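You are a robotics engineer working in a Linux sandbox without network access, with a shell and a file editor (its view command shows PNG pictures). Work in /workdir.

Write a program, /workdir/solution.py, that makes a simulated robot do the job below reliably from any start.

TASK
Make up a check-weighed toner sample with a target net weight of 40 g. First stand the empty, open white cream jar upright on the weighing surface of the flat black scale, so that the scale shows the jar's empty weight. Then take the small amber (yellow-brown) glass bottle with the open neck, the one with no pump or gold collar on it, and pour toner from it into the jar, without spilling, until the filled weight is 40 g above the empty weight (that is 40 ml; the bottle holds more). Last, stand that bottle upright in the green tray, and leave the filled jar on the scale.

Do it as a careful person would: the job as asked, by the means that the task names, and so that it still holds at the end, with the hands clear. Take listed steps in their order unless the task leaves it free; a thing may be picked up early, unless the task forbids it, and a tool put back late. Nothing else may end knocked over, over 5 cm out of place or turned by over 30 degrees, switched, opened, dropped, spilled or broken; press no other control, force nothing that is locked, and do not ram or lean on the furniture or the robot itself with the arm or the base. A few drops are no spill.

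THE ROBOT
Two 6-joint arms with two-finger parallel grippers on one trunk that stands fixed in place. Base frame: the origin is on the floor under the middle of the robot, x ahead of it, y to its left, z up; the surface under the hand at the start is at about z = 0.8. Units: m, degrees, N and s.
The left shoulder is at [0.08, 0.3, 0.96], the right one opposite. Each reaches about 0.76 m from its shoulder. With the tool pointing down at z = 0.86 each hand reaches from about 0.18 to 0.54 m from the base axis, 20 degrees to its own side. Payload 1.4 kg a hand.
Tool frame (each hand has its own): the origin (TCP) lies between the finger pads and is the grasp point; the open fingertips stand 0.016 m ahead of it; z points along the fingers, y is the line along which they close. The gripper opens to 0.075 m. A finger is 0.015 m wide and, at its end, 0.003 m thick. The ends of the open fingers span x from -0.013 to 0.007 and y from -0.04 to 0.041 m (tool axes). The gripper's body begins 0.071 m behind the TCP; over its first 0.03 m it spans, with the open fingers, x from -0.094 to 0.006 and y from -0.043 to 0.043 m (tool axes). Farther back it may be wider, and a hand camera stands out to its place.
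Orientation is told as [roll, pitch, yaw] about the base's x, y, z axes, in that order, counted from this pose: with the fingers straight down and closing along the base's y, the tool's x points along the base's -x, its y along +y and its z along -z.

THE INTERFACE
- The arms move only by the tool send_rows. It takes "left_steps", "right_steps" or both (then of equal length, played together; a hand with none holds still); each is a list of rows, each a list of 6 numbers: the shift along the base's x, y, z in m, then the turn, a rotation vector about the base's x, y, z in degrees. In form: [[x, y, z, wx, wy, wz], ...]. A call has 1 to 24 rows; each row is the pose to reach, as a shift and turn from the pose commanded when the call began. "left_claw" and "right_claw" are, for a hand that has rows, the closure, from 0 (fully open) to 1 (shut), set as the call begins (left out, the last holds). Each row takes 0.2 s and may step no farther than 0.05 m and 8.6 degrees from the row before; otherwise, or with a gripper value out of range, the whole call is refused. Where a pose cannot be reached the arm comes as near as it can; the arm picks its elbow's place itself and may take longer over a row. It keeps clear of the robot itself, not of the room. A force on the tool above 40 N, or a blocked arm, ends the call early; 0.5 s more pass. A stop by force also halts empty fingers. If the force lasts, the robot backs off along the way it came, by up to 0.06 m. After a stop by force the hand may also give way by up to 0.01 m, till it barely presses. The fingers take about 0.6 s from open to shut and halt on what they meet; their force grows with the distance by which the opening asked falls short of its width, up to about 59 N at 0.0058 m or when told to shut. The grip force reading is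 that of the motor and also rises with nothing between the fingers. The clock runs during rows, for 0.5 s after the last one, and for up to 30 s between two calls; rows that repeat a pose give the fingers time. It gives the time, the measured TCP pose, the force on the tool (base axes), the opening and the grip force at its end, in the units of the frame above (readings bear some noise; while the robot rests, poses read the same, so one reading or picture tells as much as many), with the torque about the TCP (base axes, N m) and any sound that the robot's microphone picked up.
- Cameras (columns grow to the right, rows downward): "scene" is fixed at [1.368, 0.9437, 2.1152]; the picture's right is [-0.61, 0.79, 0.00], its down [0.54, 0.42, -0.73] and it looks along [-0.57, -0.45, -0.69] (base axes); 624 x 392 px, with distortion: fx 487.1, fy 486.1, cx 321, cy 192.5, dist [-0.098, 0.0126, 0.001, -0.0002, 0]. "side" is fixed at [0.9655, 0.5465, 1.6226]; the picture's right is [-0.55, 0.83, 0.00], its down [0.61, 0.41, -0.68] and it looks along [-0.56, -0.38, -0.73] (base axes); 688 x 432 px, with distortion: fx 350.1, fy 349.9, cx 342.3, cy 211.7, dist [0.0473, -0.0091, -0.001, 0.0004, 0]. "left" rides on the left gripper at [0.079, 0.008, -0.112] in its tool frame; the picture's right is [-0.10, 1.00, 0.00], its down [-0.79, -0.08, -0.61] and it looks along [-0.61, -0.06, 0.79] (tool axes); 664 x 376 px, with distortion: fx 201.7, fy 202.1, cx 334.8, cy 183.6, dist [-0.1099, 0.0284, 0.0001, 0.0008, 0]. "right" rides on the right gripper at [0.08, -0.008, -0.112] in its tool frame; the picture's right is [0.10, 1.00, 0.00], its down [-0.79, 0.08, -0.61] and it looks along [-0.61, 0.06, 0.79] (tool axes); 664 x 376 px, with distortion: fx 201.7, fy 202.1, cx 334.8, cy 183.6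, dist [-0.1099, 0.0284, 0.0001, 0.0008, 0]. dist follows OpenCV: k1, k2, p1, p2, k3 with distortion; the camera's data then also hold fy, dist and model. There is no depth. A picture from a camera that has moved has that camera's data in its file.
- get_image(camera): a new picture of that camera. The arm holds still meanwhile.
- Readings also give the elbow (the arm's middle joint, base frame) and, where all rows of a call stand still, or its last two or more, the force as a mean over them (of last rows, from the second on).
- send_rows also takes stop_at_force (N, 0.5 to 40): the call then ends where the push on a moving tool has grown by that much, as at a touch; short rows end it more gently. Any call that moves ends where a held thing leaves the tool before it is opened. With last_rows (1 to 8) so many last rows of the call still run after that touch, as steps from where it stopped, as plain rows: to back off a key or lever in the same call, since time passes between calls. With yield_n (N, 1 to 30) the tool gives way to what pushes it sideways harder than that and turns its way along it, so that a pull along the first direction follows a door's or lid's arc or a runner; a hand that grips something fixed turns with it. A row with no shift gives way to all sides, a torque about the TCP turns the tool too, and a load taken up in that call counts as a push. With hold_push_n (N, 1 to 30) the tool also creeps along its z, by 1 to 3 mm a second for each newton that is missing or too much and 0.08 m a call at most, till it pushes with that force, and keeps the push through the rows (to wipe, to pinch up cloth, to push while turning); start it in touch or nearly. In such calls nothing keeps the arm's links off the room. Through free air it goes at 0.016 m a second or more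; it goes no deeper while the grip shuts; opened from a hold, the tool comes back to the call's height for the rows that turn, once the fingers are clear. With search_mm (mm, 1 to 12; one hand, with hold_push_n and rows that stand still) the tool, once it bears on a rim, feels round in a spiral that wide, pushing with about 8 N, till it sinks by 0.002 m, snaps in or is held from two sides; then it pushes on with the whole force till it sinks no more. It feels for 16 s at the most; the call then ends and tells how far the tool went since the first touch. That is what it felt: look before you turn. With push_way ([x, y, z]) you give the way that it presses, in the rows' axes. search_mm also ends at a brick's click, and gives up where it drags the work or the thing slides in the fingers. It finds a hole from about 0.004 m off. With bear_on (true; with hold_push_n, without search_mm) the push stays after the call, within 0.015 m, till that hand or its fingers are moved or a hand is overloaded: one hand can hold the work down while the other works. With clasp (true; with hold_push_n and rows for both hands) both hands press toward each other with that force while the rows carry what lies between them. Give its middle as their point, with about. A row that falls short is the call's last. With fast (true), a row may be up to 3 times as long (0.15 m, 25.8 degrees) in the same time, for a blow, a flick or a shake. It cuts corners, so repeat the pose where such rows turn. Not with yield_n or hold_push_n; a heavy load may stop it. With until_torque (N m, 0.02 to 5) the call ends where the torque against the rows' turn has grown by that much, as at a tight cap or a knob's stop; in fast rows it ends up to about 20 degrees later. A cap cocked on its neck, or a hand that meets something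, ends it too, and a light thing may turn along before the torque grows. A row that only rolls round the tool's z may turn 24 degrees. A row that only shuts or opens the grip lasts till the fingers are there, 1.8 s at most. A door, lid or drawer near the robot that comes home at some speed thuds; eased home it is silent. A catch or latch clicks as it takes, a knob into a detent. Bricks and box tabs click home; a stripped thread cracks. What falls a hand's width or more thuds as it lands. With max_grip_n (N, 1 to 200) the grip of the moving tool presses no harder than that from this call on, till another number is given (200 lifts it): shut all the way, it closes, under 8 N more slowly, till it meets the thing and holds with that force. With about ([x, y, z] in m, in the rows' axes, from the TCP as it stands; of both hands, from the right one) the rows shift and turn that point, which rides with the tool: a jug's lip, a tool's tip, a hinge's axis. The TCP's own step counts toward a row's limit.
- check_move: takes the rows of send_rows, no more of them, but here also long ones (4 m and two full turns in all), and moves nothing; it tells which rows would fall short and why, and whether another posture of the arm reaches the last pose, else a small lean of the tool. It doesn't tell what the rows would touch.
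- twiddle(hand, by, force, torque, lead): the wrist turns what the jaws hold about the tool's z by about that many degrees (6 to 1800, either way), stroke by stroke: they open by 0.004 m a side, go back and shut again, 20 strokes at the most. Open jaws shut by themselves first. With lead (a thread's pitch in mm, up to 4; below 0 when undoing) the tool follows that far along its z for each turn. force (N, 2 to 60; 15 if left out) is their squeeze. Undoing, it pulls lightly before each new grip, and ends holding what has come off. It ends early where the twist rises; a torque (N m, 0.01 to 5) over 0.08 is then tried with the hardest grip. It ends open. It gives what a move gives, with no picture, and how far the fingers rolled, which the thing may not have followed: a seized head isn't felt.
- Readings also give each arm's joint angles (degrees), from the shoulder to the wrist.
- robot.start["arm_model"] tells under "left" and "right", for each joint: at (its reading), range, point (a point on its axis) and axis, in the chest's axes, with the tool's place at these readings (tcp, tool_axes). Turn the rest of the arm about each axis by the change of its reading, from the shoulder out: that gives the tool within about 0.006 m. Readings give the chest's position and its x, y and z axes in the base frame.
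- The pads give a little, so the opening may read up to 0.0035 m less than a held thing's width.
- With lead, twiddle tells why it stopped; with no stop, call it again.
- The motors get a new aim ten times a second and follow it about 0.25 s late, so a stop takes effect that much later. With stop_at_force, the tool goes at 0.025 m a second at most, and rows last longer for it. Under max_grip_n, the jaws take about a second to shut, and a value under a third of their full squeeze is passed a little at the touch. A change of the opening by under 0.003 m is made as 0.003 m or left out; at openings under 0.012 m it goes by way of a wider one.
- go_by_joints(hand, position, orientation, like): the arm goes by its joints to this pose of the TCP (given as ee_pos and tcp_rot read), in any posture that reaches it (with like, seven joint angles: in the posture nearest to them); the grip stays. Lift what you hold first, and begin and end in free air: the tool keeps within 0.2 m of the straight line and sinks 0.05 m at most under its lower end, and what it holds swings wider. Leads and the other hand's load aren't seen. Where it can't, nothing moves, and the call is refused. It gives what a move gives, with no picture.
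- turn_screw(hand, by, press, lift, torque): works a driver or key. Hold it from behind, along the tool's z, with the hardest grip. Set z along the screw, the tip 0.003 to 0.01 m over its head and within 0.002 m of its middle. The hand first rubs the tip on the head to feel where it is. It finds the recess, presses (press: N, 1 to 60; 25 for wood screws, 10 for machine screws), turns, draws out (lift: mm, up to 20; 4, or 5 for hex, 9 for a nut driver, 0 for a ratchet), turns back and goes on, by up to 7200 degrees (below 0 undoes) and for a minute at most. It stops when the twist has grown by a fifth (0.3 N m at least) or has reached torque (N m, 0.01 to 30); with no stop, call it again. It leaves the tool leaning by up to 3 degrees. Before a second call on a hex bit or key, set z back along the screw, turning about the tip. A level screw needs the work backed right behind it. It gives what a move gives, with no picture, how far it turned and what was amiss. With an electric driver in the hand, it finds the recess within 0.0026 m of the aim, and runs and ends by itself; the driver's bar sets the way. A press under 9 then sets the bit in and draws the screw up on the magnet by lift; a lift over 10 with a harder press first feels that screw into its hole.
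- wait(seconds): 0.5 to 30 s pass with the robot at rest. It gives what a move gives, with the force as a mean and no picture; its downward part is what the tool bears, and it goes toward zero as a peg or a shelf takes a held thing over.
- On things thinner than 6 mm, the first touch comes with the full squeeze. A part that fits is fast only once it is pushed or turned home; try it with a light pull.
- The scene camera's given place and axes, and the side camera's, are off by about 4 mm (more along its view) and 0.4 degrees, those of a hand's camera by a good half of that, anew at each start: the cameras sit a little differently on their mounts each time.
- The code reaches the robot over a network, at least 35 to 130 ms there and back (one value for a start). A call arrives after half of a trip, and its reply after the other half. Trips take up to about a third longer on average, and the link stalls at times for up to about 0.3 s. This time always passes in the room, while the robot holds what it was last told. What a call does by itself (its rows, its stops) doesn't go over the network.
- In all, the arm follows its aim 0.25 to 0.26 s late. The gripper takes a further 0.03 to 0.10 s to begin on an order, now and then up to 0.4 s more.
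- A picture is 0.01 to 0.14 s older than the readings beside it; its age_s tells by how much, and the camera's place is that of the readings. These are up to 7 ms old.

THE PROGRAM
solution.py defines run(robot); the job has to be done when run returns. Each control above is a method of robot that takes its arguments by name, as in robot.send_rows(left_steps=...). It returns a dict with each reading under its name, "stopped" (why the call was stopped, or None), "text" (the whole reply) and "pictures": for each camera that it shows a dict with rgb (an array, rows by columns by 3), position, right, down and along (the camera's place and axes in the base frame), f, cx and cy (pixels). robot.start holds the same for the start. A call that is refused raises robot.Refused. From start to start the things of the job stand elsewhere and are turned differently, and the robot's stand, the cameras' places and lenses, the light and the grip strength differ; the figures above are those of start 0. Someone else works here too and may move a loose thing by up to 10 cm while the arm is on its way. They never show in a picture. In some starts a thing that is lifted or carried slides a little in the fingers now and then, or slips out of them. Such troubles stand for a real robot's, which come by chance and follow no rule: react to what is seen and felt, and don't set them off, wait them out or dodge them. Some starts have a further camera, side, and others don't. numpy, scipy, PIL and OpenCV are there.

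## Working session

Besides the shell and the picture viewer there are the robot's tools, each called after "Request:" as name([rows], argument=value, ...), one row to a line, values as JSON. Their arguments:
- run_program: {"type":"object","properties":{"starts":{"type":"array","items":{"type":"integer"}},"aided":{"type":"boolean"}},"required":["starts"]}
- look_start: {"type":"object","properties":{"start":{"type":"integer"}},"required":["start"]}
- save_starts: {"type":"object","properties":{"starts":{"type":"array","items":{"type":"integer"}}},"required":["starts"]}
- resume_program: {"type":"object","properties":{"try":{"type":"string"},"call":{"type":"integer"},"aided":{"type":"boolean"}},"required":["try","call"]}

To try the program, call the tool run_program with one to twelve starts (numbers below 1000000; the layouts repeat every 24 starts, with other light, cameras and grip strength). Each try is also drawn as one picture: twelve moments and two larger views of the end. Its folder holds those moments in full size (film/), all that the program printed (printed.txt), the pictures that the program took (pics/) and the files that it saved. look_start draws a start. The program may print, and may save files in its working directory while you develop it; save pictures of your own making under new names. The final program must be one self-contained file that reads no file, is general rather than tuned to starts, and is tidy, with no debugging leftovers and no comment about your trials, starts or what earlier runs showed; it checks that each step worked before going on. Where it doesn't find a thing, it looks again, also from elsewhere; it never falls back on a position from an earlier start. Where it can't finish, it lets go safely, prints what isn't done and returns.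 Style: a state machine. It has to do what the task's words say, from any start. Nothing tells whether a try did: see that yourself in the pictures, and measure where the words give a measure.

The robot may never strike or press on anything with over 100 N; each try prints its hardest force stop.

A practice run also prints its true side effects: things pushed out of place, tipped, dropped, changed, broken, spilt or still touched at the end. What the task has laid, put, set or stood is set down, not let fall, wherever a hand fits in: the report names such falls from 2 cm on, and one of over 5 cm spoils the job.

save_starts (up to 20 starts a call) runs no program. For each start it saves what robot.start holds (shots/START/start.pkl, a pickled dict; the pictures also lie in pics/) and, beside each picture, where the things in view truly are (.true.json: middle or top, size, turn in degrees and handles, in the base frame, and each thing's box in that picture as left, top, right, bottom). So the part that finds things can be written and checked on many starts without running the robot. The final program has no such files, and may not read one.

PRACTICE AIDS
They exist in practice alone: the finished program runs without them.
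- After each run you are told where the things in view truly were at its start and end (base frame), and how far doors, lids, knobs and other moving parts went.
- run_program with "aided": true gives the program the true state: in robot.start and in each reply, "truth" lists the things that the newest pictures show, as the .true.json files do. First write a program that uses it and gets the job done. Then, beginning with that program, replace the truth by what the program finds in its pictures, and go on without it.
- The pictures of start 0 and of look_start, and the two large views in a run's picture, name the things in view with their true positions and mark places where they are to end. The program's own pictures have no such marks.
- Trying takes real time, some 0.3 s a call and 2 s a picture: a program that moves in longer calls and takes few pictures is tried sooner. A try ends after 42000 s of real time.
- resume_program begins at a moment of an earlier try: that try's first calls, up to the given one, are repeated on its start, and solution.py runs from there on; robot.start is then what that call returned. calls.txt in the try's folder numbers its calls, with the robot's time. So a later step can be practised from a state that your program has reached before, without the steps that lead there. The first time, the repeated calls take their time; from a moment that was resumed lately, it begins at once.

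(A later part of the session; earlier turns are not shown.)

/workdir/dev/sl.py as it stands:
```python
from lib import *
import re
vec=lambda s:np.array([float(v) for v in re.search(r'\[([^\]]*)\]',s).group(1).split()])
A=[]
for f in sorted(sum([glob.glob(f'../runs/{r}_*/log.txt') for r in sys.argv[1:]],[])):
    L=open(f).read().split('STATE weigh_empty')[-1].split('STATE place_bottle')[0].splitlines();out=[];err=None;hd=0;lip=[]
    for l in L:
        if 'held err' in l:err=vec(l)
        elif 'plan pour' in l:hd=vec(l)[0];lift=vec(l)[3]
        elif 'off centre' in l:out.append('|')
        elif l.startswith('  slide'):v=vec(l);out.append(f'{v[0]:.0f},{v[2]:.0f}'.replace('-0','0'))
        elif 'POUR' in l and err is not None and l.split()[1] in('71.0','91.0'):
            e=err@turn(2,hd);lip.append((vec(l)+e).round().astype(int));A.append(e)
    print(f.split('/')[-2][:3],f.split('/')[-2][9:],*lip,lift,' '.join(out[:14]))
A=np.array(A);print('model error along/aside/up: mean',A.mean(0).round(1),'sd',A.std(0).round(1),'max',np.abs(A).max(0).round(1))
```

```bash
cd /workdir; cat src/70_bench.py src/50_planning.py
```

```text
# ----------------------------------------------------------------------------
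# The robot at its bench: what it knows of the things there, and its basic skills
# ----------------------------------------------------------------------------

KINDS = (Scale, Tray, Bottle, Jar)
BENCH_MIDDLE = np.array([0.45, 0.0, TABLE])
LIFT = 0.055


class Bench:
    def __init__(self, robot):
        self.robot, self.reading = robot, dict(robot.start)
        self.arms = [Arm(robot, self.reading, hand) for hand in HANDS]
        self.camera_errors = {name: np.zeros(6) for name in robot.start["pictures"] if name not in HANDS}
        self.things, self.last_seen = {}, dict.fromkeys(KINDS, BENCH_MIDDLE)
        self.places_on_bench = []
        self.album = collections.deque(maxlen=16)
        self.clutter = np.zeros(MAP.shape[:2], np.float32)

    def other(self, arm):
        return self.arms[1 - self.arms.index(arm)]

    def holder(self, kind):
        return next((arm for arm in self.arms if isinstance(arm.grip, kind)), None)

    @property
    def free_arms(self):
        return [arm for arm in self.arms if not arm.grip]

    @property
    def missing(self):
        return [kind for kind in KINDS if kind not in self.things and not self.holder(kind)]

    @property
    def ground(self):
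        """The map's cells at the height where a vessel would stand."""
        bases = [self.things[kind] for kind in (Scale, Tray) if kind in self.things]
        return at_height(MAP, TABLE + sum(base.FLOOR * base.covers(MAP) for base in bases))

    def room(self, arm, without=None, other_postures=None):
        """The room round an arm, with the other arm where it is or in the given postures.
        A missing thing may be anywhere, and an arm that does not know its errors stays higher."""
        other = self.other(arm)
        postures = np.reshape(other.joints if other_postures is None else other_postures, (-1, 6))
        things = [thing for kind, thing in self.things.items() if kind is not without]
        clutter = 0 * self.clutter if self.missing else self.clutter
        top = CLUTTER_TOP + (0.04 if len(arm.sightings) < 2 else 0.0)
        return Room(things, other.spheres(postures, other.grip).reshape(-1, 4), clutter, top)

    def wait(self, seconds):
        self.reading.update(self.robot.wait(seconds=seconds))
        for arm in self.arms:
            arm.check_grip()

    # Moving

    def move(self, arm, goal):
        for waypoints in itertools.islice(routes(arm, self.room(arm), goal), 6):
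            if arm.can_follow(waypoints):
                return arm.follow(waypoints, 0.4 if arm.grip else 1.0, USUAL_LEAD)
        arm.tried.append(goal)
        raise Blocked(f"the {arm.hand} arm found no clear route")

    def rise(self, arm, height):
        plan = plan_rise(arm, self.room(arm), height).needed_for("rise")
        arm.follow(plan.joints, 0.25 if arm.grip else 0.4, np.where(USUAL_LEAD > 0, 2 * USUAL_LEAD, arm.lead))

    def rise_clear(self, arm):
        """Lifts what the hand holds off the bench, or an empty hand over anything
        that may stand near it, as far as there is room above."""
        clear, room = TABLE + LIFT if arm.grip else CLUTTER_TOP + 0.02, self.room(arm)
        for _ in range(3):
            spheres = arm.spheres(arm.joints, arm.grip)[7:]
            height = np.clip(clear - (spheres[:, 2] - spheres[:, 3]).min(), 0.0, 0.06)
            plan = plan_rise(arm, room, height)
            if height > 0.015 and plan.cost < np.inf:
                before, after = room.clearance(arm.spheres(np.array([arm.joints, plan.joints[-1]]), arm.grip))[0]
                if after > min(before - 0.005, 0.02) and arm.can_follow(plan.joints):
                    self.rise(arm, height)

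    def park(self, *arms):
        for arm in arms:
            side = -arm.chain.sign
            goal = arm.nominal.solve(np.array([0.3, 0.52 * side, 1.02]), leaning(42.0 * side, 15.0))[0]
            if length(goal - arm.goal) > 1.0:
                if min(self.room(arm).clearance(arm.spheres(arm.joints, arm.grip))) < 0.02:
                    self.rise_clear(arm)
                self.move(arm, goal)

    # Looking

    def look(self, arm):
        picture = arm.snap().placed(*arm.camera)
        picture.blockers = np.r_[arm.spheres(arm.joints, arm.grip)[7:-3], self.room(arm).spheres]
        return picture

    def overview(self):
        """Pictures of the fixed cameras, by name."""
        pictures = {}
        for name, error in self.camera_errors.items():
            picture = Picture(self.robot.get_image(camera=name)["pictures"][name]).nudged(error)
            picture.blockers = np.vstack([arm.spheres(arm.joints, arm.grip) for arm in self.arms])
            pictures[name] = picture
        return pictures

    def align_fixed_cameras(self):
        for name, picture in self.overview().items():
            outline = self.things[Scale].outline(picture.position)
            fit = fit_outline(lambda twist: (picture.nudged(twist), outline), [0.005] * 3 + [0.5] * 3)
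            log('  align', name, round(fit.support, 2), round(fit.visible, 2), (fit.values * ([1e3] * 3 + [1] * 3)).round(1))  #DEV
            if fit.support > 0.5 and fit.visible > 0.5:
                self.camera_errors[name] += fit.values

    def views(self, arms, target, distance, elevation, count, judge=None, other_postures=None):
        """Brings one of the arms to one view of a place after another, for as long as asked."""
        used = []
        for _ in range(count + 3):
            apart = [] if len(arms) > 1 else other_postures
            plans = [plan_view(arm, self.room(arm, None, apart), target, distance, elevation, used, judge)
                     for arm in arms]
            plan = min(plans, key=lambda plan: plan.cost)
            if plan.cost == np.inf:
                return
            plan.needed_for('view')  #DEV
            try:
                if len(arms) > 1:
                    self.park(self.other(plan.arm))
                self.move(plan.arm, plan.joints[0])
            except Blocked:
                continue
            yield plan.arm
            used.append(unit(target - plan.arm.camera[0]))
            if len(used) == count:
                return

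    def find(self, kind):
        """Looks closely at one likely place after another, until the thing is seen there."""
        self.park(*self.free_arms)
        search = Search(kind, self.ground, self.last_seen[kind])
        for picture in self.overview().values():
            self.album.append(picture.packed())
            search.add(picture)
        for _ in range(6):
            guess = search.best()
            log('  guess', kind.NAME, guess.foot, round(float(search.score.max()), 2))  #DEV
            thing = self.examine(guess, search)
            if thing:
                self.things[kind] = thing
                self.places_on_bench.append(thing.foot)
                return
            search.doubt(guess)
        raise Trouble(f"the {kind.NAME} was not found")

    def examine(self, guess, search):
        """The thing near the guess, if two close views agree on it. An arm that
        does not know its errors yet can only tell roughly, and one view has to do."""
        distance, elevation = (0.22, 45.0) if isinstance(guess, Vessel) else (0.3, 60.0)
        places = []
        for arm in self.views(self.free_arms, guess.at(guess.HEIGHT / 2 * UP), distance, elevation, 4):
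            picture = self.look(arm)
            rough = recognise(picture, guess, search.ground)
            if rough and not arm.sightings:
                return rough
            if arm.sightings:
                self.album.append(picture.packed())
            thing = rough and refit(picture, rough)
            if thing:
                for place in places:
                    if length(place - thing.foot) < 0.013:
                        return type(thing)(at_height((place + thing.foot) / 2, rough.foot[2]), thing.axes)
                places.append(thing.foot)
            search.add(picture)
            if not thing and length(search.best().foot - guess.foot) > 0.05:
                break
        return None

    def map_clutter(self):
        self.clutter = clutter_map(map(Picture.packed, self.album), self.things.values())

    def confirm(self, kind):
        """Makes sure that the cameras do not show a thing somewhere else than it was."""
        search = Search(kind, MAP, self.things[kind].foot)
        for picture in [*self.overview().values(), *map(self.look, self.arms)]:
            search.add(picture)
        log('  confirm', kind.NAME, ((search.best().foot - self.things[kind].foot) * 1e3).round(), round(float(search.score.max()), 2), round(float(search.score_near(self.things[kind])), 2))  #DEV
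        if search.score.max() > max(search.score_near(self.things[kind]), 0.1) + 0.08:
            self.lose(kind)

    def track(self, kind, *arms):
        """Measures anew where a thing is, with the first of the arms' cameras that
        shows it. Gives the place of its foot as it appears to that arm."""
        for arm in arms:
            thing = refit(self.look(arm), self.things[kind])
            if thing:
                self.things[kind] = kind(at_height(thing.foot, self.things[kind].foot[2]), thing.axes)
                return thing.foot
        self.lose(kind)

    def check_hold(self, arm):
        """Notes how far the held vessel has slid between the fingers. A slight slide along
        its axis is followed bit by bit, as one picture may mislead; a larger one is trouble."""
        slide = slide_of(self.look(arm), arm.held)
        log('  slide', slide * 1e3)  #DEV
        slight = length(slide) < 0.0065
        arm.grip = type(arm.grip)(arm.grip.at(0.4 * slide[2] * UP if slight else slide), arm.grip.axes)
        if not slight:
            raise Trouble(f"the {arm.grip.NAME} has slid in the {arm.hand} hand")

    def lose(self, kind):
        self.last_seen[kind] = self.things.pop(kind).foot
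        raise Trouble(f"the {kind.NAME} is not seen where it was")

    def read(self, arms):
        grams = (read_display(self.look(arm), self.things[Scale]) for arm in arms)
        return next((value for value in grams if value is not None), None)

    def weigh(self, arms, count):
        """The mean of some readings in a row that agree and have stopped rising, or None."""
        grams = []
        for _ in range(count + 8):
            self.wait(0.5)
            grams.append(self.read(arms))
            last = [value for value in grams if value is not None][-count:]
            if len(last) == count and np.ptp(last) <= 1 + count // 3 and last[-1] <= max(last[:-1]):
                return float(np.mean(last))
            if grams[-3:] == [None] * 3:
                break
        return None

    # Taking up and setting down

    def approach(self, arm, kind, R):
        """Brings the open fingers round a vessel, steered by the hand's camera; gives where it is."""
        planned = self.things[kind]
        for back in (0.065, 0.04, 0.01, 0.0, 0.0):
            foot = self.track(kind, arm)
            if length(foot - planned.foot) > 0.025:
                self.lose(kind)
            if length(foot + kind.GRIP_HEIGHT * UP - arm.pose[0]) < 0.0035:
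                return foot
            arm.reach(foot + kind.GRIP_HEIGHT * UP - back * R[:, 2], R, 0.35)
            arm.settle()
        return self.track(kind, arm)

    def pick(self, arm, kind, lean):
        self.park(self.other(arm))
        plan = plan_pick(arm, self.room(arm, kind), self.things[kind], lean).needed_for(f"take the {kind.NAME}")
        self.move(arm, plan.joints[0])
        with arm.trying(plan):
            foot = self.approach(arm, kind, leaning(plan.heading, lean))
            grip = kind(foot, turn(2, plan.heading)).seen_from(*arm.pose)
            off_centre = grip.at(kind.GRIP_HEIGHT * UP)
            log('  off centre', off_centre)  #DEV
            if length(off_centre) < 0.012:
                arm.work_fingers(2 * kind.RADIUS - SQUEEZE, max_grip_n=kind.GRIP_FORCE)
                self.wait(0.5)
            if not arm.feels(kind):
                self.lose(kind)
        arm.grip = grip.slid(0.0, -off_centre[1])
        self.last_seen[kind] = self.things.pop(kind).foot
        self.rise(arm, LIFT)
        self.check_hold(arm)

    def put(self, arm, plan):
        """Lowers the held vessel from the plan's first posture until it stands, and lets go."""
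        kind, upright = type(arm.grip), turn(2, plan.heading)
        arm.settle(0.005)
        self.check_hold(arm)
        arm.follow(plan.joints[1:-1], 0.3)
        arm.settle()
        for depth in np.arange(HOVER - 0.005, -0.03, -0.004):
            arm.reach(*arm.grip.tool_for(plan.spot + depth * UP, upright), 0.2)
            height = arm.held.foot[2] - plan.spot[2]
            if depth < min(height - 0.01, -0.006):
                break
        else:
            raise Trouble(f"the {kind.NAME} did not come to stand")
        arm.reach(*arm.grip.tool_for(plan.spot + (height - 0.004) * UP, upright), 0.2)
        self.things[kind] = kind(at_height(arm.held.foot, plan.spot[2]))
        arm.let_go()
        self.rise(arm, 0.065)

    def put_aside(self, arm, near):
        """Stands the held vessel on the bare bench, between places where things have stood."""
        corners = np.array([self.last_seen[type(arm.grip)], *self.places_on_bench])
        shares = np.random.default_rng(0).dirichlet(np.full(len(corners), 1.2 / len(corners)), 300)
        spots = at_height(np.r_[corners, shares @ corners], TABLE)
        cost = 4.0 * length(spots - near)
        for thing in self.things.values():
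            cost[thing.covers(spots, arm.grip.RADIUS + 0.02)] += 0.3
            cost[thing.covers(spots, arm.grip.RADIUS + 0.005)] = np.inf
        plan = plan_put(arm, self.room(arm), arm.grip, spots, cost).needed_for("put its load aside")
        self.move(arm, plan.joints[0])
        self.put(arm, plan)


# ----------------------------------------------------------------------------
# Planning: many candidate postures are tried on a model of the room
# ----------------------------------------------------------------------------

CELL = 0.005
MAP_X, MAP_Y = np.arange(0.15, 1.0, CELL), np.arange(-0.75, 0.75, CELL)
MAP = np.stack([*np.meshgrid(MAP_X, MAP_Y, indexing="ij"), np.full((len(MAP_X), len(MAP_Y)), TABLE)], -1)
CLUTTER_TOP = TABLE + 0.105
HOVER = 0.012
# Where the bottle's lip is at each tilt, from the middle of the jar's mouth; the stream arches ahead of it.
POUR_TILTS = np.array([58.0, 71.0, 81.0, 91.0, 97.0, 104.0])
LIP_AHEAD = np.array([0.005, 0.005, 0.0, -0.005, -0.006, -0.006])
LIP_ABOVE = np.array([0.06, 0.039, 0.027, 0.018, 0.015, 0.018])


class Room:
    """What an arm has to keep clear of: known things, spheres (the other arm), and
    clutter up to some height, given as each map cell's distance from the nearest unknown thing."""

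    def __init__(self, things, spheres, clutter, top):
        self.things, self.spheres, self.clutter, self.top = things, spheres, clutter, top

    def clearance(self, spheres):
        """Least distance of an arm's spheres from known things, and from clutter."""
        centres, radii = spheres[..., :3], spheres[..., 3]
        free = np.min([centres[..., 2] - TABLE] + [thing.distance(centres) for thing in self.things], 0)
        gaps = [free - radii, (Stand(np.zeros(3)).distance(centres) - radii)[..., 5:] - 0.01,
                length(centres[..., :6, :] - centres[..., -1:, :]) - radii[..., :6] - 0.02]
        if len(self.spheres):
            bulky = radii.reshape(-1, radii.shape[-1])[0] > 0.005
            own, other = centres[..., bulky, :].reshape(-1, 3), self.spheres
            apart = (cdist(own, other[:, :3]) - other[:, 3]).min(1).reshape(radii[..., bulky].shape)
            gaps.append((apart - radii[..., bulky] - 0.01) / 2)
        cells = (centres[..., 1::-1] - [MAP_Y[0], MAP_X[0]]) / CELL
        clutter = prism_distance(sample(self.clutter, cells), centres[..., 2] - self.top) - radii
        return np.concatenate(gaps, -1).min(-1), clutter.min(-1)


def shortfall(value, least, ample):
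    """A cost that is 0 from `ample` up, grows to 1 at `least` and is infinite below it."""
    return np.where(value < least, np.inf, np.clip((ample - value) / (ample - least), 0, 1) ** 2)


class Plan:
    """The cheapest of some candidate paths, given as tool poses (steps x candidates)."""

    def __init__(self, arm, room, position, R, cost=0.0, grip=None, least=0.002, ample=0.02):
        joints, slack = arm.chain.solve(position, R)
        cost = cost + shortfall(slack.min(0), 1.0, 12.0)
        for tried in arm.tried:
            cost = cost + 2.0 * np.exp(-(length(joints[0] - tried) / 25.0) ** 2)
        self.arm, self.cost = arm, np.inf
        order = np.argsort(cost)
        for batch in np.array_split(order, math.ceil(len(order) / 40)):
            if cost[batch[0]] >= self.cost:
                break
            known, clutter = [c.min(0) for c in room.clearance(arm.spheres(joints[:, batch], grip))]
            total = cost[batch] + shortfall(known, least, ample) + np.maximum(ample - clutter, 0) / 0.02
            if total.min() < self.cost:
                self.cost, self.index = total.min(), batch[total.argmin()]
                self.joints = joints[:, self.index]
                self.note = (round(slack[:, self.index].min()), round(known[total.argmin()] * 1e3), round(clutter[total.argmin()] * 1e3))  #DEV

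    def needed_for(self, purpose):
        if self.cost == np.inf:
            raise Trouble(f"the {self.arm.hand} arm has no safe way to {purpose}")
        log('  plan', purpose, self.arm.hand, round(self.cost, 2), self.note, self.joints[0].round(0))  #DEV
        return self


def ideal_grip(kind, lean):
    """A vessel in the tool's frame, its x being the way that the fingers lean."""
    return kind(np.zeros(3)).seen_from(kind.GRIP_HEIGHT * UP, leaning(0.0, lean))


def plan_pick(arm, room, thing, lean):
    """A straight way in along the fingers; the plan also tells their heading."""
    swing = np.arange(-120.0, 121.0, 6.0)
    heading = heading_of(thing.foot - arm.chain.base) + swing
    R = leaning(heading, lean)
    back = np.array([0.1, 0.065, 0.03, 0.0, 0.02])[:, None, None]
    rise = np.array([0.015, 0.0, 0.0, 0.0, 0.04])[:, None, None]
    position = thing.foot + (thing.GRIP_HEIGHT + rise) * UP - back * R[..., 2]
    plan = Plan(arm, room, position, R, 0.5 * (swing / 90.0) ** 2, ample=0.015)
    if plan.cost < np.inf:
        plan.heading = heading[plan.index]
    return plan


def plan_put(arm, room, grip, spots, cost):
    """A way down to one of the spots; at long reach it starts a little tipped."""
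    spot, swing, tip = combinations(np.arange(len(spots)), np.arange(-90.0, 91.0, 10.0), [0.0, 8.0, 16.0])
    heading = heading_of(spots[spot] - arm.chain.base) + swing
    share = np.array([1.0, 0.7, 0.4, 0.0, 0.0])[:, None]
    height = np.array([0.055, 0.042, 0.03, HOVER, 0.0])[:, None, None]
    poses = grip.tool_for(spots[spot] + height * UP, turn(2, heading) @ turn(1, -tip * share))
    above_floor = type(grip)(grip.at(0.015 * UP), grip.axes)
    cost = cost[spot] + 0.5 * (swing / 90.0) ** 2 + tip / 100.0
    plan = Plan(arm, room, *poses, cost, above_floor, 0.005, 0.015)
    if plan.cost < np.inf:
        plan.spot, plan.heading = spots[spot[plan.index]], heading[plan.index]
    return plan


def plan_rise(arm, room, height):
    """A straight way up; where the reach is short it also draws the hand back or tips it."""
    position, R = arm.chain.pose(arm.goal)
    backward = unit(np.cross(UP, R[:, 1]))
    back, tip = combinations([0.0, 0.25, 0.5, 0.8, 1.2], [0.0, 8.0, 16.0])
    share = np.array([0.4, 0.7, 1.0])[:, None]
    position = position + share[..., None] * height * (UP + back[:, None] * backward)
    return Plan(arm, room, position, R @ turn(1, -tip * share), back + tip / 25.0, arm.grip, -0.04, 0.01)


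def pouring_pose(grip, jar, way, tilt, rise=0.0):
    """The tool's pose that tilts the bottle with its lip over the jar and its shoulder just
    clear of the rim. The way is the heading of the pour, its change with each degree of tilt,
    the bottle's roll about its own axis, and the room that the lower finger needs then."""
    heading, drift, roll, lift = way
    heading = heading + drift * (tilt - 85.0)
    tipped = turn(2, heading) @ turn(1, tilt)
    ahead = np.interp(tilt, POUR_TILTS, LIP_AHEAD) - 0.3 * lift
    above = np.interp(tilt, POUR_TILTS, LIP_ABOVE) + lift + rise
    lip = jar.foot + ahead[..., None] * toward(heading) + (jar.HEIGHT + above)[..., None] * UP
    return grip.tool_for(lip - tipped @ [Bottle.MOUTH, 0.0, Bottle.HEIGHT], tipped @ turn(2, roll))


def plan_pour(arm, room, grip, jar, display, origin):
    """A way to pour: if possible from the side that the bottle comes from,
    and so that the hand's own camera sees the display."""
    ways = combinations(np.arange(0.0, 360.0, 4.0), [-0.5, 0.0, 0.5],
                        np.arange(-50.0, 51.0, 10.0), [0.0, 0.007, 0.014])
    cost = 0.5 * ways[1] ** 2 + 0.6 * (ways[2] / 40.0) ** 2 + ways[3] / 0.015
    cost += 0.5 + 0.5 * toward(ways[0]) @ toward(heading_of(origin - jar.foot))
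    position, R = pouring_pose(grip, jar, ways, POUR_TILTS[:, None])
    for end in display.at([[-0.022, 0.0, 0.0], [0.022, 0.0, 0.0]]):
        cost += 0.15 * (~arm.would_show(end, position[4::2], R[4::2], grip)).sum(0)
    plan = Plan(arm, room, position, R, cost, grip, 0.002, 0.007)
    if plan.cost < np.inf:
        plan.way = [values[plan.index] for values in ways]
    return plan


def plan_beside(arm, room, jar, pouring):
    """A posture that holds the bottle upright beside the jar, close to a pouring posture."""
    side, swing = combinations(np.arange(0.0, 360.0, 15.0), np.arange(-90.0, 91.0, 10.0))
    foot = jar.foot + 0.085 * toward(side) + 0.035 * UP
    position, R = arm.grip.tool_for(foot, turn(2, heading_of(foot - arm.chain.base) + swing))
    cost = length(arm.chain.solve(position, R)[0] - pouring) / 100.0 + 0.5 * (swing / 90.0) ** 2
    cost += 8.0 * length(position - arm.chain.pose(pouring)[0])
    return Plan(arm, room, position[None], R[None], cost, arm.grip, 0.012, 0.025)


def plan_view(arm, room, target, distance, elevation, used=(), judge=None):
    """A posture whose camera sees the target past the fingers, from about this distance and
    elevation, and not from the directions already used; judge(joints) may add a cost."""
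    swing, lean, spin, aside, stretch = combinations(
        np.arange(-75.0, 76.0, 15.0), np.arange(-10.0, 51.0, 10.0), np.arange(-90.0, 91.0, 30.0),
        np.arange(-45.0, 46.0, 15.0), [1.0, 1.15, 1.3, 1.5, 1.75])
    R = leaning(heading_of(target - arm.chain.base) + swing, lean) @ turn(2, spin)
    ray = unit(np.stack([np.tan(np.radians(aside)), np.full(len(aside), -0.45), np.ones(len(aside))], 1))
    ray = apply(R @ arm.mount[1], ray)
    camera = target - distance * stretch[:, None] * ray
    cost = 1.5 * (stretch - 1) + 0.3 * np.abs(aside / 30.0) ** 1.5 + 0.1 * (swing ** 2 + spin ** 2) / 60.0 ** 2
    cost += ((np.degrees(np.arcsin(-ray[:, 2])) - elevation) / 40.0) ** 2
    for direction in used:
        cost += 1.5 * np.exp(-(length(ray - direction) / 0.4) ** 2)
    for corner in target + 0.028 * toward([45, 135, 225, 315]):
        cost[hidden(corner, camera, room.spheres)] += 1.0
    position = camera - R @ arm.mount[0]
    if judge:
        cost += judge(arm.chain.solve(position, R)[0])
    return Plan(arm, room, position[None], R[None], cost, arm.grip, 0.02, 0.035)


def level_paths(arm, goal, random):
    """Paths (steps x candidates) on which the tool turns evenly and goes straight,
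    or else round or over what is in its way; the lowest come first."""
    start, end, count = arm.chain.pose(arm.goal), arm.chain.pose(goal), 400
    twist, share = twist_between(start, end), np.linspace(0.0, 1.0, 30)[:, None]
    bulge = random.normal(0.0, [0.09, 0.09, 0.05], (count, 3)) * np.linspace(0.0, 1.0, count)[:, None] ** 0.7
    bulge[:, 2] = np.abs(bulge[:, 2])
    bulge = bulge[np.argsort(length(bulge * [1, 1, 6]))]
    profile = np.sin(np.pi * share ** np.exp(random.uniform(-0.7, 0.9, count)))
    position = (start[0] + share * twist[:3])[:, None] + profile[..., None] * bulge
    joints, slack = arm.chain.solve(position, (from_rotvec(share * twist[3:]) @ start[1])[:, None])
    smooth = np.abs(np.diff(joints, axis=0)).max((0, 2)) < 15.0
    return joints[:, smooth & (slack.min(0) > min(*slack[[0, -1], 0], 3.0) - 0.1)]


def joint_paths(arm, goal, random):
    """Paths (steps x candidates) that are straight in the joints, or raised and drawn in on the way."""
    start, count = arm.goal, 400
    shares = np.stack([random.uniform(0.0, 0.4, count), random.uniform(0.6, 1.0, count)])
    size = np.linspace(0.0, 1.6, count) ** 0.8
    shoulder, elbow = random.uniform(-40, 5, (2, count)) * size, random.uniform(-30, 35, (2, count)) * size
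    detour = random.normal(0.0, 10.0, (2, count, 6)) * size[:, None]
    detour[..., 1:4] = np.stack([shoulder, elbow, -(shoulder + elbow) * random.uniform(0, 1, (2, count))], -1)
    vias = np.clip(start + shares[..., None] * (goal - start) + detour,
                   np.minimum.reduce([JOINT_MIN + [4, 4, 25, 4, 4, 4], start, goal]),
                   np.maximum.reduce([JOINT_MAX - 4, start, goal]))
    corners = [start, *vias, goal]
    return np.concatenate([np.linspace(a, b, n) for a, b, n in zip(corners, corners[1:], (8, 14, 8))])


def routes(arm, room, goal):
    """Clear paths to the goal, best first. An open vessel is carried level and no higher than it has to be."""
    random = np.random.default_rng(len(arm.tried))
    makers = (level_paths, joint_paths) if arm.grip else (joint_paths,)
    paths = np.concatenate([make(arm, goal, random) for make in makers], 1)
    ends = arm.chain.pose(np.array([arm.goal, goal]))
    end_room = room.clearance(arm.spheres(np.array([arm.goal, goal]), arm.grip))
    passable = []
    for batch in np.split(paths, [1, *range(10, paths.shape[1], 30)], 1):
        position, R = arm.chain.pose(batch)
        lack = np.zeros(batch.shape[1])
        for free, at_ends, weight in zip(room.clearance(arm.spheres(batch, arm.grip)), end_room, (1.0, 0.6)):
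            wanted = (at_ends + 0.15 * length(position[..., None, :] - ends[0])).min(-1)
            lack = np.maximum(lack, weight * (np.minimum(wanted, 0.03) - free).max(0))
        if arm.grip:
            steepest = max(35.0, arm.grip.carried_by(*ends).tilt.max() + 1.0)
            lack[arm.grip.carried_by(position, R).tilt.max(0) > steepest] = np.inf
        for path, missing in zip(batch.swapaxes(0, 1), lack):
            if missing < 0.003:
                if arm.grip: log('  carry', *[np.round(v, 3) for h in [arm.grip.carried_by(*arm.chain.pose(path))] for v in (h.foot[0], h.foot[15], h.foot[-1], h.foot[:, 2].max(), round(h.tilt.max()))])  #DEV
                yield path
            elif missing < 0.016:
                passable.append((missing, path))
    for _, path in sorted(passable, key=lambda entry: entry[0]):
        log('  route lacks', _)  #DEV
        yield path
```

```bash
cd /workdir; dev/lg 028_start222 'STATE pick_bottle' 110; cd dev; python sl.py 028 | head -60
```

```text
STATE pick_bottle 185.6
  plan take the bottle left 0.12 (13, 11, 16) [-14. -36. 159.  -2.  61. -24.]
  refit bottle 0.49 1.0 [ 8.2 -1.1 -0.  -2.  -0.9]
    tint 0.88
    track err 46 [-11.5  -0.1   2. ]
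  refit bottle 0.6 1.0 [ 2.1 -0.2 -0.  -4.5 -0.8]
    tint 0.88
    track err 47 [-13.7   0.    4.5]
  refit bottle 0.49 1.0 [-6.3 -1.4  0.2 -2.8 -0.7]
    tint 0.92
    track err 48 [-7.3  1.5  2.8]
  refit bottle 0.54 1.0 [-3.2 -0.7  0.1 -3.3 -0.5]
    tint 0.94
    track err 49 [-4.1  2.1  3.3]
  refit bottle 0.48 1.0 [ 1.1 -0.9  0.  -4.1 -0.4]
    tint 0.93
    track err 50 [-5.2  3.   4.1]
  off centre [ 0.0008 -0.001   0.0018]
    held err 51 [-8.  3.  3.] 2 2.1
  slide [ 0. -0.  1.]
STATE pour 213.1
  plan pour [228.      0.     40.      0.014] left 2.71 (8, 4, 77) [ 35.  56.  41.  41.  96. -76.]
  plan beside left 1.23 (18, 27, 77) [ 19.  55.  56.  14.  54. -32.]
  carry [0.435 0.259 0.85 ] [0.537 0.134 0.852] [0.632 0.017 0.853] 0.853 0
    held err 52 [-4.  5. -1.] 2 1.4
  slide [ 0.  0. -0.]
  carry [0.632 0.017 0.853] [0.634 0.039 0.878] [0.625 0.015 0.908] 0.908 58
    held err 55 [-2.  3. -3.] 56 57.0
    held err 56 [-2.  3. -3.] 56 57.0
  confirm scale [6. 3. 0.] 0.51 0.51
    held err 57 [-2.  3. -3.] 56 57.0
    held err 58 [-2.  3. -3.] 56 57.1
  lacks H 0.22 0.77 1.0
    held err 59 [-2.  3. -3.] 56 57.1
    held err 60 [-2.  3. -3.] 56 57.1
  refit jar 0.1 1.0 [-5.  -1.5 -0.  -1.6 -0.6]
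    held err 61 [-2.  3. -3.] 56 57.1
  refit jar 0.07 0.31 [12.5 -3.9 -0.   0.1 -0.1]
TROUBLE the jar is not seen where it was
STATE recover 231.6
STATE find_things 237.9
  guess jar [ 0.65  -0.025  0.818] 0.69
    held err 64 [-2.  3. -3.] 56 57.1
  recognise jar 0.26 [  0. -10.   0.]
  refit jar 0.98 1.0 [-0.5  6.5 -0.   0.8  0. ]
    held err 65 [-2.  3. -3.] 56 57.1
  recognise jar 0.26 [ -5. -10.   0.]
  refit jar 0.9 1.0 [ 1.9  6.8 -0.   1.  -0.1]
  FOUND jar 65 [ 0.6482 -0.0284  0.818 ] 180 [ 3.  4. -0.] 0
  scale err [-0.1  2.5  0. ]
STATE pour 248.6
STATE redo_jar 254.0
STATE put_aside 254.0
  plan put its load aside left 0.59 (56, 12, 90) [ 28.  23. 112. -20.  94.   1.]
  carry [0.625 0.015 0.908] [0.586 0.049 0.877] [0.555 0.071 0.855] 0.908 58
    held err 66 [-5.  4. -5.] 3 0.7
  slide [ 0.  0. -4.]
STATE pick_jar 277.7
  plan take the jar right 0.06 (18, 12, 71) [25. 36. 82. 12. 90. -2.]
  refit jar 0.94 1.0 [ 1.2  3.  -0.   0.6  0.1]
    track err 67 [ 1.6  1.4 -0.6]
  refit jar 0.79 1.0 [-1.5 -1.8 -0.   0.5 -0.5]
    track err 68 [ 3.1  3.2 -0.5]
  refit jar 0.74 1.0 [ 2.6 -0.4 -0.  -0.  -0.2]
    track err 69 [0.5 3.6 0. ]
  refit jar 0.91 1.0 [-0.1  1.2 -0.   0.7  0.1]
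    track err 70 [ 0.6  2.4 -0.7]
  refit jar 0.91 1.0 [-0.2  0.7 -0.   0.3  0.1]
    track err 71 [ 0.8  1.7 -0.3]
  off centre [-0.0003  0.002   0.001 ]
    held err 72 [ 0.  1. -1.] 3 2.5
  slide [ 0.  0. -0.]
STATE place_jar 303.8
  plan put right 0.25 (48, 10, 103) [27. 38. 85.  8. 90. -2.]
  carry [ 0.651 -0.026  0.873] [ 0.61  -0.035  0.873] [ 0.572 -0.043  0.873] 0.873 0
    held err 75 [ 1.  0. -1.] 2 1.7
    held err 76 [ 1.  0. -1.] 2 1.7
  confirm scale [6. 3. 0.] 0.46 0.46
    held err 77 [ 1.  0. -1.] 1 0.7
  slide [ 0.  0. -0.]
  refit jar 0.81 1.0 [ 2.3 -0.5 -0.   1.3  0.2]
    track err 78 [-0.1  1.5 -1.3]
STATE pick_bottle 322.0
  plan take the bottle left 0.11 (47, 11, 30) [ 21.   8. 128. -20.  78. -10.]
  refit bottle 0.56 1.0 [-0.2 -0.8  0.  -3.4 -1.1]
    tint 0.78
    track err 79 [0.9 6.  3.4]
  refit bottle 0.46 1.0 [ 1.2 -0.5 -0.  -4.7 -0.9]
    tint 0.8
    track err 80 [-0.4  6.6  4.7]
  refit bottle 0.48 1.0 [-1.1  0.3  0.  -4.4 -0.7]
    tint 0.87
    track err 81 [0.7 6.3 4.4]
  refit bottle 0.46 1.0 [ 0.  -1.4 -0.  -3.6 -0.2]
    tint 0.86
    track err 82 [0.7 7.7 3.6]
  refit bottle 0.52 1.0 [-0.1  0.8  0.  -3.5 -0. ]
    tint 0.85
    track err 83 [0.8 6.8 3.5]
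  off centre [ 0.0001  0.0008 -0.0015]
    held err 84 [2. 6. 3.] 4 4.4
  slide [0. 0. 2.]
STATE pour 353.3
STATE pass_on 353.3
  plan put its load aside left 0.79 (48, 9, 75) [ 28.  16. 123. -24.  94.   1.]
  carry [0.562 0.066 0.853] [0.539 0.076 0.854] [0.517 0.086 0.855] 0.855 0
   l t=356.7 n=7 p=[0.5199 0.0857 0.8873] miss=[-1.7 -0.6  0.5 -0.6 -0.7  0.3] lead=[0. 0. 5.] F=0.0 gap=0.0354 stopped in row 7 (left hand): the held thing left the tool
TROUBLE the bottle slipped out of the left hand
STATE recover 356.7
STATE find_things 364.3
028 167 [ 7 -3 38] [-4 -1 28] 0.0 | 0,0 0,0 0,0 0,-1 2,-1 4,-1 2,-5 -2,-2 0,3 2,1
028 168 [ 5  1 43] [-7 -1 15] 0.0 | 0,0 0,-1 0,-1 0,0 0,-1 0,0 0,0 0,0 0,1
028 171 [ 5 -1 38] [-5  0 23] 0.0 | 0,2 0,2 4,-2 -2,1 0,0 0,0 0,0 0,0 -2,0
028 173 [ 0  1 36] [-9  2 18] 0.0 | | 0,2 0,1 -2,0 0,0 0,1 0,-1 0,-1 0,0 0,1
028 177 [ 8 -2 42] [-4  0 20] 0.0 | 0,-2 2,-1 0,0 0,2 0,0 2,0 0,-1 2,-1
028 184 [-4 -2 47] [-13   1  30] 0.007 | 2,-1 0,1 0,-1 | 0,0 0,0 | -2,-1 0,1 0,1 0,-1 0,-2 0,-1
028 186 [ 4  2 46] [-6  1 25] 0.0 | 0,-3 0,-2 0,-1 0,0 0,0 0,0 0,0 2,-1
028 187 [-2  4 70] [-10   4  38] 0.014 | 0,-1 0,2 0,-1 | 0,-1 0,0 | 0,0 0,0 | 0,0 0,-2 |
028 198 [-4  1 41] [-10  -1  33] 0.014 | 0,-2 0,-1 0,2 | 0,0 0,0 | 0,0 0,2 2,-2 0,1 0,-2 0,-1
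028 222 0.014 | 0,1 0,0 0,-4 | 0,0 0,0 | 0,2
model error along/aside/up: mean [-1.6 -1.6  0.6] sd [2.8 2.2 1.7] max [7.5 5.  3. ]
```

```bash
cd /workdir; grep -n "slipped out" runs/028_start222/log.txt; n=$(grep -n "slipped out" runs/028_start222/log.txt | head -1 | cut -d: -f1); sed -n "$((n-14)),$((n+30))p" runs/028_start222/log.txt | cut -c1-200; ls runs/028_start222 runs/028_start222/film; ls runs/028_start222/pics | wc -l; cat src/40_arm.py
```

```text
373:TROUBLE the bottle slipped out of the left hand
  refit bottle 0.52 1.0 [-0.1  0.8  0.  -3.5 -0. ]
    tint 0.85
    track err 83 [0.8 6.8 3.5]
  off centre [ 0.0001  0.0008 -0.0015]
   l t=349.8 n=2 p=[0.562  0.0648 0.8281] miss=[ 1.1  0.7  2.5 -0.2 -0.5 -0.1] lead=[-3. -2. -7.] F=45.1 gap=0.0429 
  plan rise left 0.0 (62, 12, 75) [ 24.  31. 111. -26.  81.  -8.]
   l t=353.3 n=9 p=[0.5524 0.0691 0.8745] miss=[ 9.1 -2.7 12.8 -1.8 -3.9 -0.1] lead=[-3. -2. 10.] F=45.2 gap=0.0429 
    held err 84 [2. 6. 3.] 4 4.4
  slide [0. 0. 2.]
STATE pour 353.3
STATE pass_on 353.3
  plan put its load aside left 0.79 (48, 9, 75) [ 28.  16. 123. -24.  94.   1.]
  carry [0.562 0.066 0.853] [0.539 0.076 0.854] [0.517 0.086 0.855] 0.855 0
   l t=356.7 n=7 p=[0.5199 0.0857 0.8873] miss=[-1.7 -0.6  0.5 -0.6 -0.7  0.3] lead=[0. 0. 5.] F=0.0 gap=0.0354 stopped in row 7 (left hand): the held thing left the tool; the commanded pose is now th
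TROUBLE the bottle slipped out of the left hand
STATE recover 356.7
   l t=357.9 n=2 p=[0.5201 0.0861 0.8874] miss=[-0.2 -0.4 -0.1  0.  -0.   0.1] lead=[0. 0. 0.] F=0.1 gap=0.075 
  plan rise left 1.26 (56, 81, -15) [ 28.  14. 119. -17.  93.   1.]
   l t=360.0 n=7 p=[0.5184 0.0876 0.9487] miss=[ 1.1 -1.8 -2.4 -0.4 -0.8  0.1] lead=[ 0.  0. 10.] F=0.0 gap=0.075 
   l t=364.3 n=18 p=[0.3157 0.4952 1.012 ] miss=[-1.2  1.2 -1.3  0.2 -0.8  0.5] lead=[0. 0. 5.] F=0.0 gap=0.075 
STATE find_things 364.3
  guess bottle [0.435 0.07  0.8  ] 0.41
  plan view right 0.23 (34, 108, 51) [45. 29. 73. 48. 90. -2.]
   r t=369.6 n=21 p=[0.3989 0.0359 0.9771] miss=[-1.1  2.1 -6.7  0.6 -0.3  0. ] lead=[0. 0. 5.] F=0.1 gap=0.075 
  recognise bottle 0.18 [  0. -20.   0.]
  refit bottle 0.33 1.0 [ 8.7 15.   0.   0.  -1. ]
    tint 0.34
  plan view left 0.24 (53, 114, 51) [ 32.   2. 105.  35.  84. -14.]
   r t=374.9 n=21 p=[ 0.3029 -0.5207  1.0175] miss=[-4.5 -0.6  2.8 -0.3 -0.9 -0.3] lead=[0. 0. 5.] F=0.1 gap=0.075 
   l t=378.8 n=16 p=[0.4036 0.105  0.9753] miss=[-2.5 -1.  -4.9 -0.3 -0.1 -0.6] lead=[0. 0. 5.] F=0.0 gap=0.075 
  recognise bottle 0.5 [-15.  10.   0.]
  refit bottle 0.35 1.0 [  0.5 -14.    0.    1.5  -0.1]
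    tint 0.52
  plan view right 0.4 (14, 134, 39) [ 36.  40.  54.  74.  62. -99.]
   l t=383.1 n=16 p=[0.315  0.4951 1.0147] miss=[-0.3  1.1 -4.5  0.1  0.2  0.8] lead=[0. 0. 5.] F=0.0 gap=0.075 
   r t=388.6 n=24 p=[ 0.4698 -0.0705  0.9799] miss=[-35.   86.6 -11.6   3.9  -2.3  20.6] lead=[0. 0. 5.] F=0.1 gap=0.075 
   r t=390.0 n=4 p=[0.4399 0.0136 0.9754] miss=[-4.5  2.1 -7.2  0.3  1.5  0.5] lead=[0. 0. 5.] F=0.1 gap=0.075 
  recognise bottle 0.35 [  0. -25.   0.]
  refit bottle 0.31 1.0 [ 6.6 14.7 -0.1  0.5  0.1]
    tint 0.46
  plan view left 0.47 (17, 140, 42) [ 14.  30.  72.  71.  51. -94.]
   r t=395.9 n=24 p=[ 0.3471 -0.4927  1.0168] miss=[-49.2 -28.3   3.5  -0.8  -0.8 -21.1] lead=[0. 0. 5.] F=0.0 gap=0.075 
   r t=397.3 n=4 p=[ 0.3006 -0.5209  1.0192] miss=[-2.2 -0.4  1.1 -0.8 -1.  -0.7] lead=[0. 0. 5.] F=0.0 gap=0.075 
   l t=402.8 n=24 p=[0.4548 0.1395 0.9669] miss=[-1.3 -3.  -6.9 -0.3  0.2 -0.4] lead=[0. 0. 5.] F=0.1 gap=0.075 
  recognise bottle 0.05 [-10.   5.   0.]
runs/028_start222:
calls.txt
clutter29.pkl
clutter66.pkl
film
film.png
kept0.pkl
kept1.pkl
kept2.pkl
kept3.pkl
log.txt
pics
printed.txt
solution.py

runs/028_start222/film:
00_0s.png
01_78s.png
02_169s.png
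03_299s.png
04_491s.png
05_662s.png
06_997s.png
07_1356s.png
08_1671s.png
09_1882s.png
10_2221s.png
11_2486s.png
598
# ----------------------------------------------------------------------------
# The arms: readings, self-calibration and moves
# ----------------------------------------------------------------------------

OPEN = 0.075
# The fingers are asked to close only this much past a vessel's width: they would flick one that slips.
SQUEEZE = 0.009
USUAL_LEAD = np.array([0.0, 0.0, 0.005, 0.0, 0.0, 0.0])
ERROR_SPREAD = np.array([
    0.6, 0.6, 0.6, 4.0, 2.0, 3.5,  # the joints' offsets
    0.003, 0.003, 0.003,  # the base's shift
    0.002, 0.002, 0.0035, 0.25, 0.25, 0.25,  # the camera's shift and turn on its mount
    0.02, 0.02, 4.0])  # the shift and yaw of the scale that is sighted
VIEW_SPREAD = np.array([0.001] * 3 + [0.25] * 3)
# A finger as rows of spheres: tool z, their places along tool x, and the finger's thickness.
FINGER = [(0.012, (0.002, -0.006), 0.006), (0.0, (0.002, -0.008, -0.016), 0.008),
          (-0.015, (0.0, -0.015, -0.028), 0.012), (-0.03, (-0.002, -0.022, -0.042), 0.017),
          (-0.045, (-0.005, -0.03, -0.056), 0.024), (-0.058, (-0.006, -0.044, -0.082), 0.025)]


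class Trouble(Exception):
    """A step of the job has not worked."""


class Blocked(Trouble):
    """An arm has no clear route to where it should go, and has not moved."""


def twist_between(first, second):
    return np.concatenate([second[0] - first[0], to_rotvec(second[1] @ first[1].swapaxes(-1, -2))], -1)


def gripper_spheres(gap, sign):
    """Fingers, body, motor, stalk and camera, as (x, y, z, radius) in the tool's frame."""
    fingers = [(x, side * (gap + thickness) / 2, z, thickness / 2)
               for z, places, thickness in FINGER for x in places for side in (-1, 1)]
    body = [(x, y, -0.082, 0.019) for x in (-0.012, -0.044, -0.076) for y in (-0.026, 0, 0.026)]
    motor = [(-0.044, 0.0, z, 0.036) for z in (-0.105, -0.135)]
    camera = [(x, -0.008 * sign, -0.12, r) for x, r in ((0.02, 0.015), (0.05, 0.012), (0.086, 0.019))]
    return np.array(fingers + body + motor + camera)


class Arm:
    def __init__(self, robot, reading, hand):
        self.robot, self.reading, self.hand = robot, reading, hand
        self.nominal = Chain(hand)
        self.home = self.joints
        self.aim, self.goal, self.lead = self.read_pose, self.home, np.zeros(6)
        self.grip = None
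        self.tried = []
        self.forget()
        picture, (position, R) = self.snap(), self.read_pose
        self.mount = (picture.position - position) @ R, R.T @ picture.axes
        self.frame = picture.placed(*self.mount)

    # Where it is

    @property
    def read_pose(self):
        R = Rotation.from_euler("xyz", self.reading[f"{self.hand}_tcp_rot"], degrees=True)
        return np.array(self.reading[f"{self.hand}_ee_pos"]), R.as_matrix() @ FINGERS_DOWN

    @property
    def joints(self):
        return self.nominal.solve(*self.read_pose)[0]

    @property
    def pose(self):
        return self.chain.pose(self.joints)

    @property
    def gap(self):
        return self.reading[f"{self.hand}_finger_gap"]

    @property
    def held(self):
        return self.grip.carried_by(*self.pose)

    @property
    def holds_badly(self):
        """Whether the held vessel has slid far from where the fingers are meant to hold it."""
        return bool(self.grip) and length(self.grip.at((self.grip.GRIP_HEIGHT + 0.003) * UP)) > 0.012

    def tool_spheres(self, grip):
        tool = gripper_spheres(2 * grip.RADIUS if grip else OPEN, self.chain.sign)
        return np.r_[np.c_[grip.at(grip.SPHERES[:, :3]), grip.SPHERES[:, 3]], tool] if grip else tool

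    def spheres(self, joints, grip=None):
        """Spheres that cover the arm's links (the first seven), what it holds, and the gripper."""
        (shoulder, elbow, forearm, wrist, tcp), R = self.chain.links(joints)
        links = [(shoulder + elbow) / 2, *np.linspace(elbow, forearm, 5), wrist]
        tool = self.tool_spheres(grip)
        centres = np.concatenate(
            [np.stack(links, -2), tcp[..., None, :] + tool[:, :3] @ R.swapaxes(-1, -2)], -2)
        radii = np.r_[0.05, 0.06, 0.05, 0.045, 0.04, 0.045, 0.055, tool[:, 3]]
        return np.concatenate([centres, np.ones_like(centres[..., :1]) * radii[:, None]], -1)

    # The camera, and what its views of the scale tell about the arm

    def snap(self):
        return Picture(self.robot.get_image(camera=self.hand)["pictures"][self.hand])

    def would_show(self, point, position, R, grip):
        """Whether the camera would see a point past the gripper, with the tool at this pose."""
        self.frame.blockers = self.tool_spheres(grip)[:-3]
        return self.frame.shows(apply(R.swapaxes(-1, -2), point - position), 10)

    def forget(self):
        self.sightings, self.error, self.spread = [], np.zeros(18), ERROR_SPREAD.copy()
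        self.refine_error()

    def camera_pose(self, joints, error):
        position, R = Chain(self.hand, error, self.home).pose(joints)
        place, axes = self.mount
        return position + R @ (place + error[9:12]), R @ from_rotvec(error[12:15]) @ axes

    @property
    def camera(self):
        return self.camera_pose(self.joints, self.error)

    def mismatch(self, joints, scale, view):
        """How far a view (the camera's pose in the scale's frame) is from the expected one,
        and how the expected one changes with the error."""
        def miss(error):
            seen = view.carried_by(*scale.slid(*error[15:]).pose)
            return twist_between(self.camera_pose(joints, error), seen.pose)

        now, steps = miss(self.error), ERROR_SPREAD * 1e-3
        return now, np.stack([now - miss(self.error + step) for step in np.diag(steps)], 1) / steps

    def sight(self, picture, scale):
        """Refines the arm's error from a picture of the scale, if that is seen in it."""
        expected = scale.slid(*self.error[15:])
        jacobian = self.mismatch(self.joints, scale, Thing(*self.camera).seen_from(*expected.pose))[1]
        spread = np.linalg.cholesky(jacobian @ self.covariance @ jacobian.T + np.diag(3 * VIEW_SPREAD) ** 2)
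        outline = expected.outline(picture.position)
        fit = fit_outline(lambda values: (picture.nudged(spread @ values), outline), np.ones(6))
        log('  sight', self.hand, round(fit.support, 2), round(fit.visible, 2), (spread @ fit.values * ([1e3] * 3 + [1] * 3)).round(1))  #DEV
        if fit.support > 0.7 and fit.visible > 0.6:
            seen = picture.nudged(spread @ fit.values)
            view = Thing(seen.position, seen.axes).seen_from(*expected.pose)
            scatter = spread @ np.linalg.inv(fit.information + 0.01 * np.eye(6)) @ spread.T
            self.sightings.append((self.joints, scale, view, np.linalg.inv(scatter + np.diag(VIEW_SPREAD ** 2))))
            self.refine_error()
            log('  error', round(self.misfit, 1), (self.error * ([1] * 6 + [1e3] * 6 + [1] * 3 + [1e3, 1e3, 1])).round(1))  #DEV

    def anchor(self, scale):
        """From now on, the scale that has been sighted is taken to lie just here."""
        self.sightings = [(joints, scale, *rest) for joints, _, *rest in self.sightings]
        self.error[15:], self.spread[15:] = 0.0, 1e-5
        self.refine_error()

    def refine_error(self):
        for _ in range(4):
            information, pull, self.misfit = np.diag(self.spread ** -2), -self.error / self.spread ** 2, 0.0
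            for *sighting, weight in self.sightings:
                miss, jacobian = self.mismatch(*sighting)
                information += jacobian.T @ weight @ jacobian
                pull += jacobian.T @ weight @ miss
                self.misfit = max(self.misfit, miss @ weight @ miss)
            self.covariance = np.linalg.inv(information)
            self.error = self.error + self.covariance @ pull
        self.chain = Chain(self.hand, self.error, self.home)

    # Moves. The arm is meant to be at `goal`; it is commanded to `aim`, which lies beyond
    # the goal by `lead`, to make up for sag and friction.

    @property
    def miss(self):
        return twist_between(self.read_pose, self.nominal.pose(self.goal))

    def paced(self, waypoints, pace):
        """Joints for each row through the waypoints, easing in and out; pace 1 is the longest rows."""
        corners = np.vstack([self.goal, waypoints])
        path = np.vstack([np.linspace(a, b, 30) for a, b in zip(corners, corners[1:])])
        position, R = self.nominal.pose(path)
        steps = np.maximum(length(np.diff(position, axis=0)) / 0.035,
                           length(to_rotvec(R[1:] @ R[:-1].swapaxes(1, 2))) / 7.0)
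        progress = np.r_[0.0, np.cumsum(steps / pace + 1e-9)]
        count = np.arange(math.ceil(min(progress[-1] + 2, 2 * progress[-1])))
        speed = np.minimum(np.minimum(count, count[::-1]) + 1, 3)
        marks = np.cumsum(speed) / speed.sum() * progress[-1]
        return np.stack([np.interp(marks, progress, q) for q in path.T], 1)

    def can_follow(self, waypoints):
        """Asks the robot whether its own limits let it through the waypoints."""
        path = self.paced(waypoints, 1.0)
        path = path[::-math.ceil(len(path) / 24)][::-1]
        rows = twist_between(self.aim, self.nominal.pose(path))
        for before, turned in zip(rows[:, 3:], rows[1:, 3:]):
            if length(turned - before) > 180.0:
                turned -= 360.0 * unit(turned)
        try:
            reply = self.robot.check_move(**{f"{self.hand}_steps": rows.tolist()})
        except self.robot.Refused:
            log('  CHECK refused')  #DEV
            return False
        if any("fall short" in key for key in reply): log('  CHECK', reply['text'][:200], np.round(waypoints[-1]))  #DEV
        return not any("fall short" in key for key in reply)

    def follow(self, waypoints, pace=1.0, lead=None):
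        path = self.paced(waypoints, pace)
        limit = np.array([0.025] * 3 + [3.0] * 3)
        lead = self.lead if lead is None else np.clip(lead, -limit, limit)
        change = lead - self.lead
        change /= max(1.0, length(change[:3]) / 0.012 / len(path), length(change[3:]) / 1.2 / len(path))
        leads = np.linspace(self.lead, self.lead + change, len(path) + 1)[1:]
        position, R = self.nominal.pose(path)
        self.goal, self.lead = path[-1], leads[-1]
        self.send(position + leads[:, :3], from_rotvec(leads[:, 3:]) @ R)

    def reach(self, position, R, pace):
        """Goes straight to a pose close by."""
        joints, slack = self.chain.solve(position, R)
        if slack < 0.2:
            raise Trouble(f"the {self.hand} arm cannot reach that far")
        self.follow([joints], pace)

    def send(self, position, R, **options):
        for first in range(0, len(position), 24):
            part = position[first:first + 24], R[first:first + 24]
            rows = twist_between(self.aim, part)
            reply = self.robot.send_rows(**{f"{self.hand}_steps": rows.tolist()}, **options)
            self.reading.update(reply)
            self.aim = part[0][-1], part[1][-1]
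            log(f"   {self.hand[0]} t={reply['t']} n={len(rows)} p={self.pose[0]} miss={(self.miss * ([1e3] * 3 + [1] * 3)).round(1)} lead={(self.lead[:3] * 1e3).round(0)} F={reply[self.hand + '_gripper_force']} gap={self.gap}", reply['stopped'] or '', *[v for k, v in reply.items() if 'reach' in k or 'sound' in k or 'heard' in k])  #DEV
            if reply["stopped"] or any("out of reach" in key for key in reply):
                self.aim, self.goal, self.lead = self.read_pose, self.joints, np.zeros(6)
                self.check_grip()
                raise Trouble(f"the {self.hand} arm was stopped on its way")
            self.check_grip()

    def settle(self, tolerance=0.002, tries=3):
        """Leads the aim past the goal by as much as the arm stays short of it."""
        for _ in range(tries):
            if length(self.miss[:3]) < tolerance and length(self.miss[3:]) < 600 * tolerance:
                break
            self.follow([self.goal], lead=self.lead + self.miss)

    @contextlib.contextmanager
    def trying(self, plan):
        """If what follows goes wrong, later plans prefer other postures."""
        try:
            yield
        except Trouble:
            self.tried.append(plan.joints[0])
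            raise

    def work_fingers(self, gap, **options):
        self.send(*[np.array([part] * 2) for part in self.aim], **{f"{self.hand}_claw": 1 - gap / OPEN}, **options)

    def feels(self, vessel):
        """Whether the fingers are kept apart by just a vessel's width."""
        return -0.0062 < self.gap - 2 * vessel.RADIUS < 0.003

    def check_grip(self):
        if self.grip and self.gap < 2 * self.grip.RADIUS and not self.feels(self.grip):
            name, self.grip = self.grip.NAME, None
            raise Trouble(f"the {name} slipped out of the {self.hand} hand")

    def let_go(self):
        self.grip = None
        for _ in range(3):
            if self.gap < OPEN - 0.001:
                self.work_fingers(OPEN)
```

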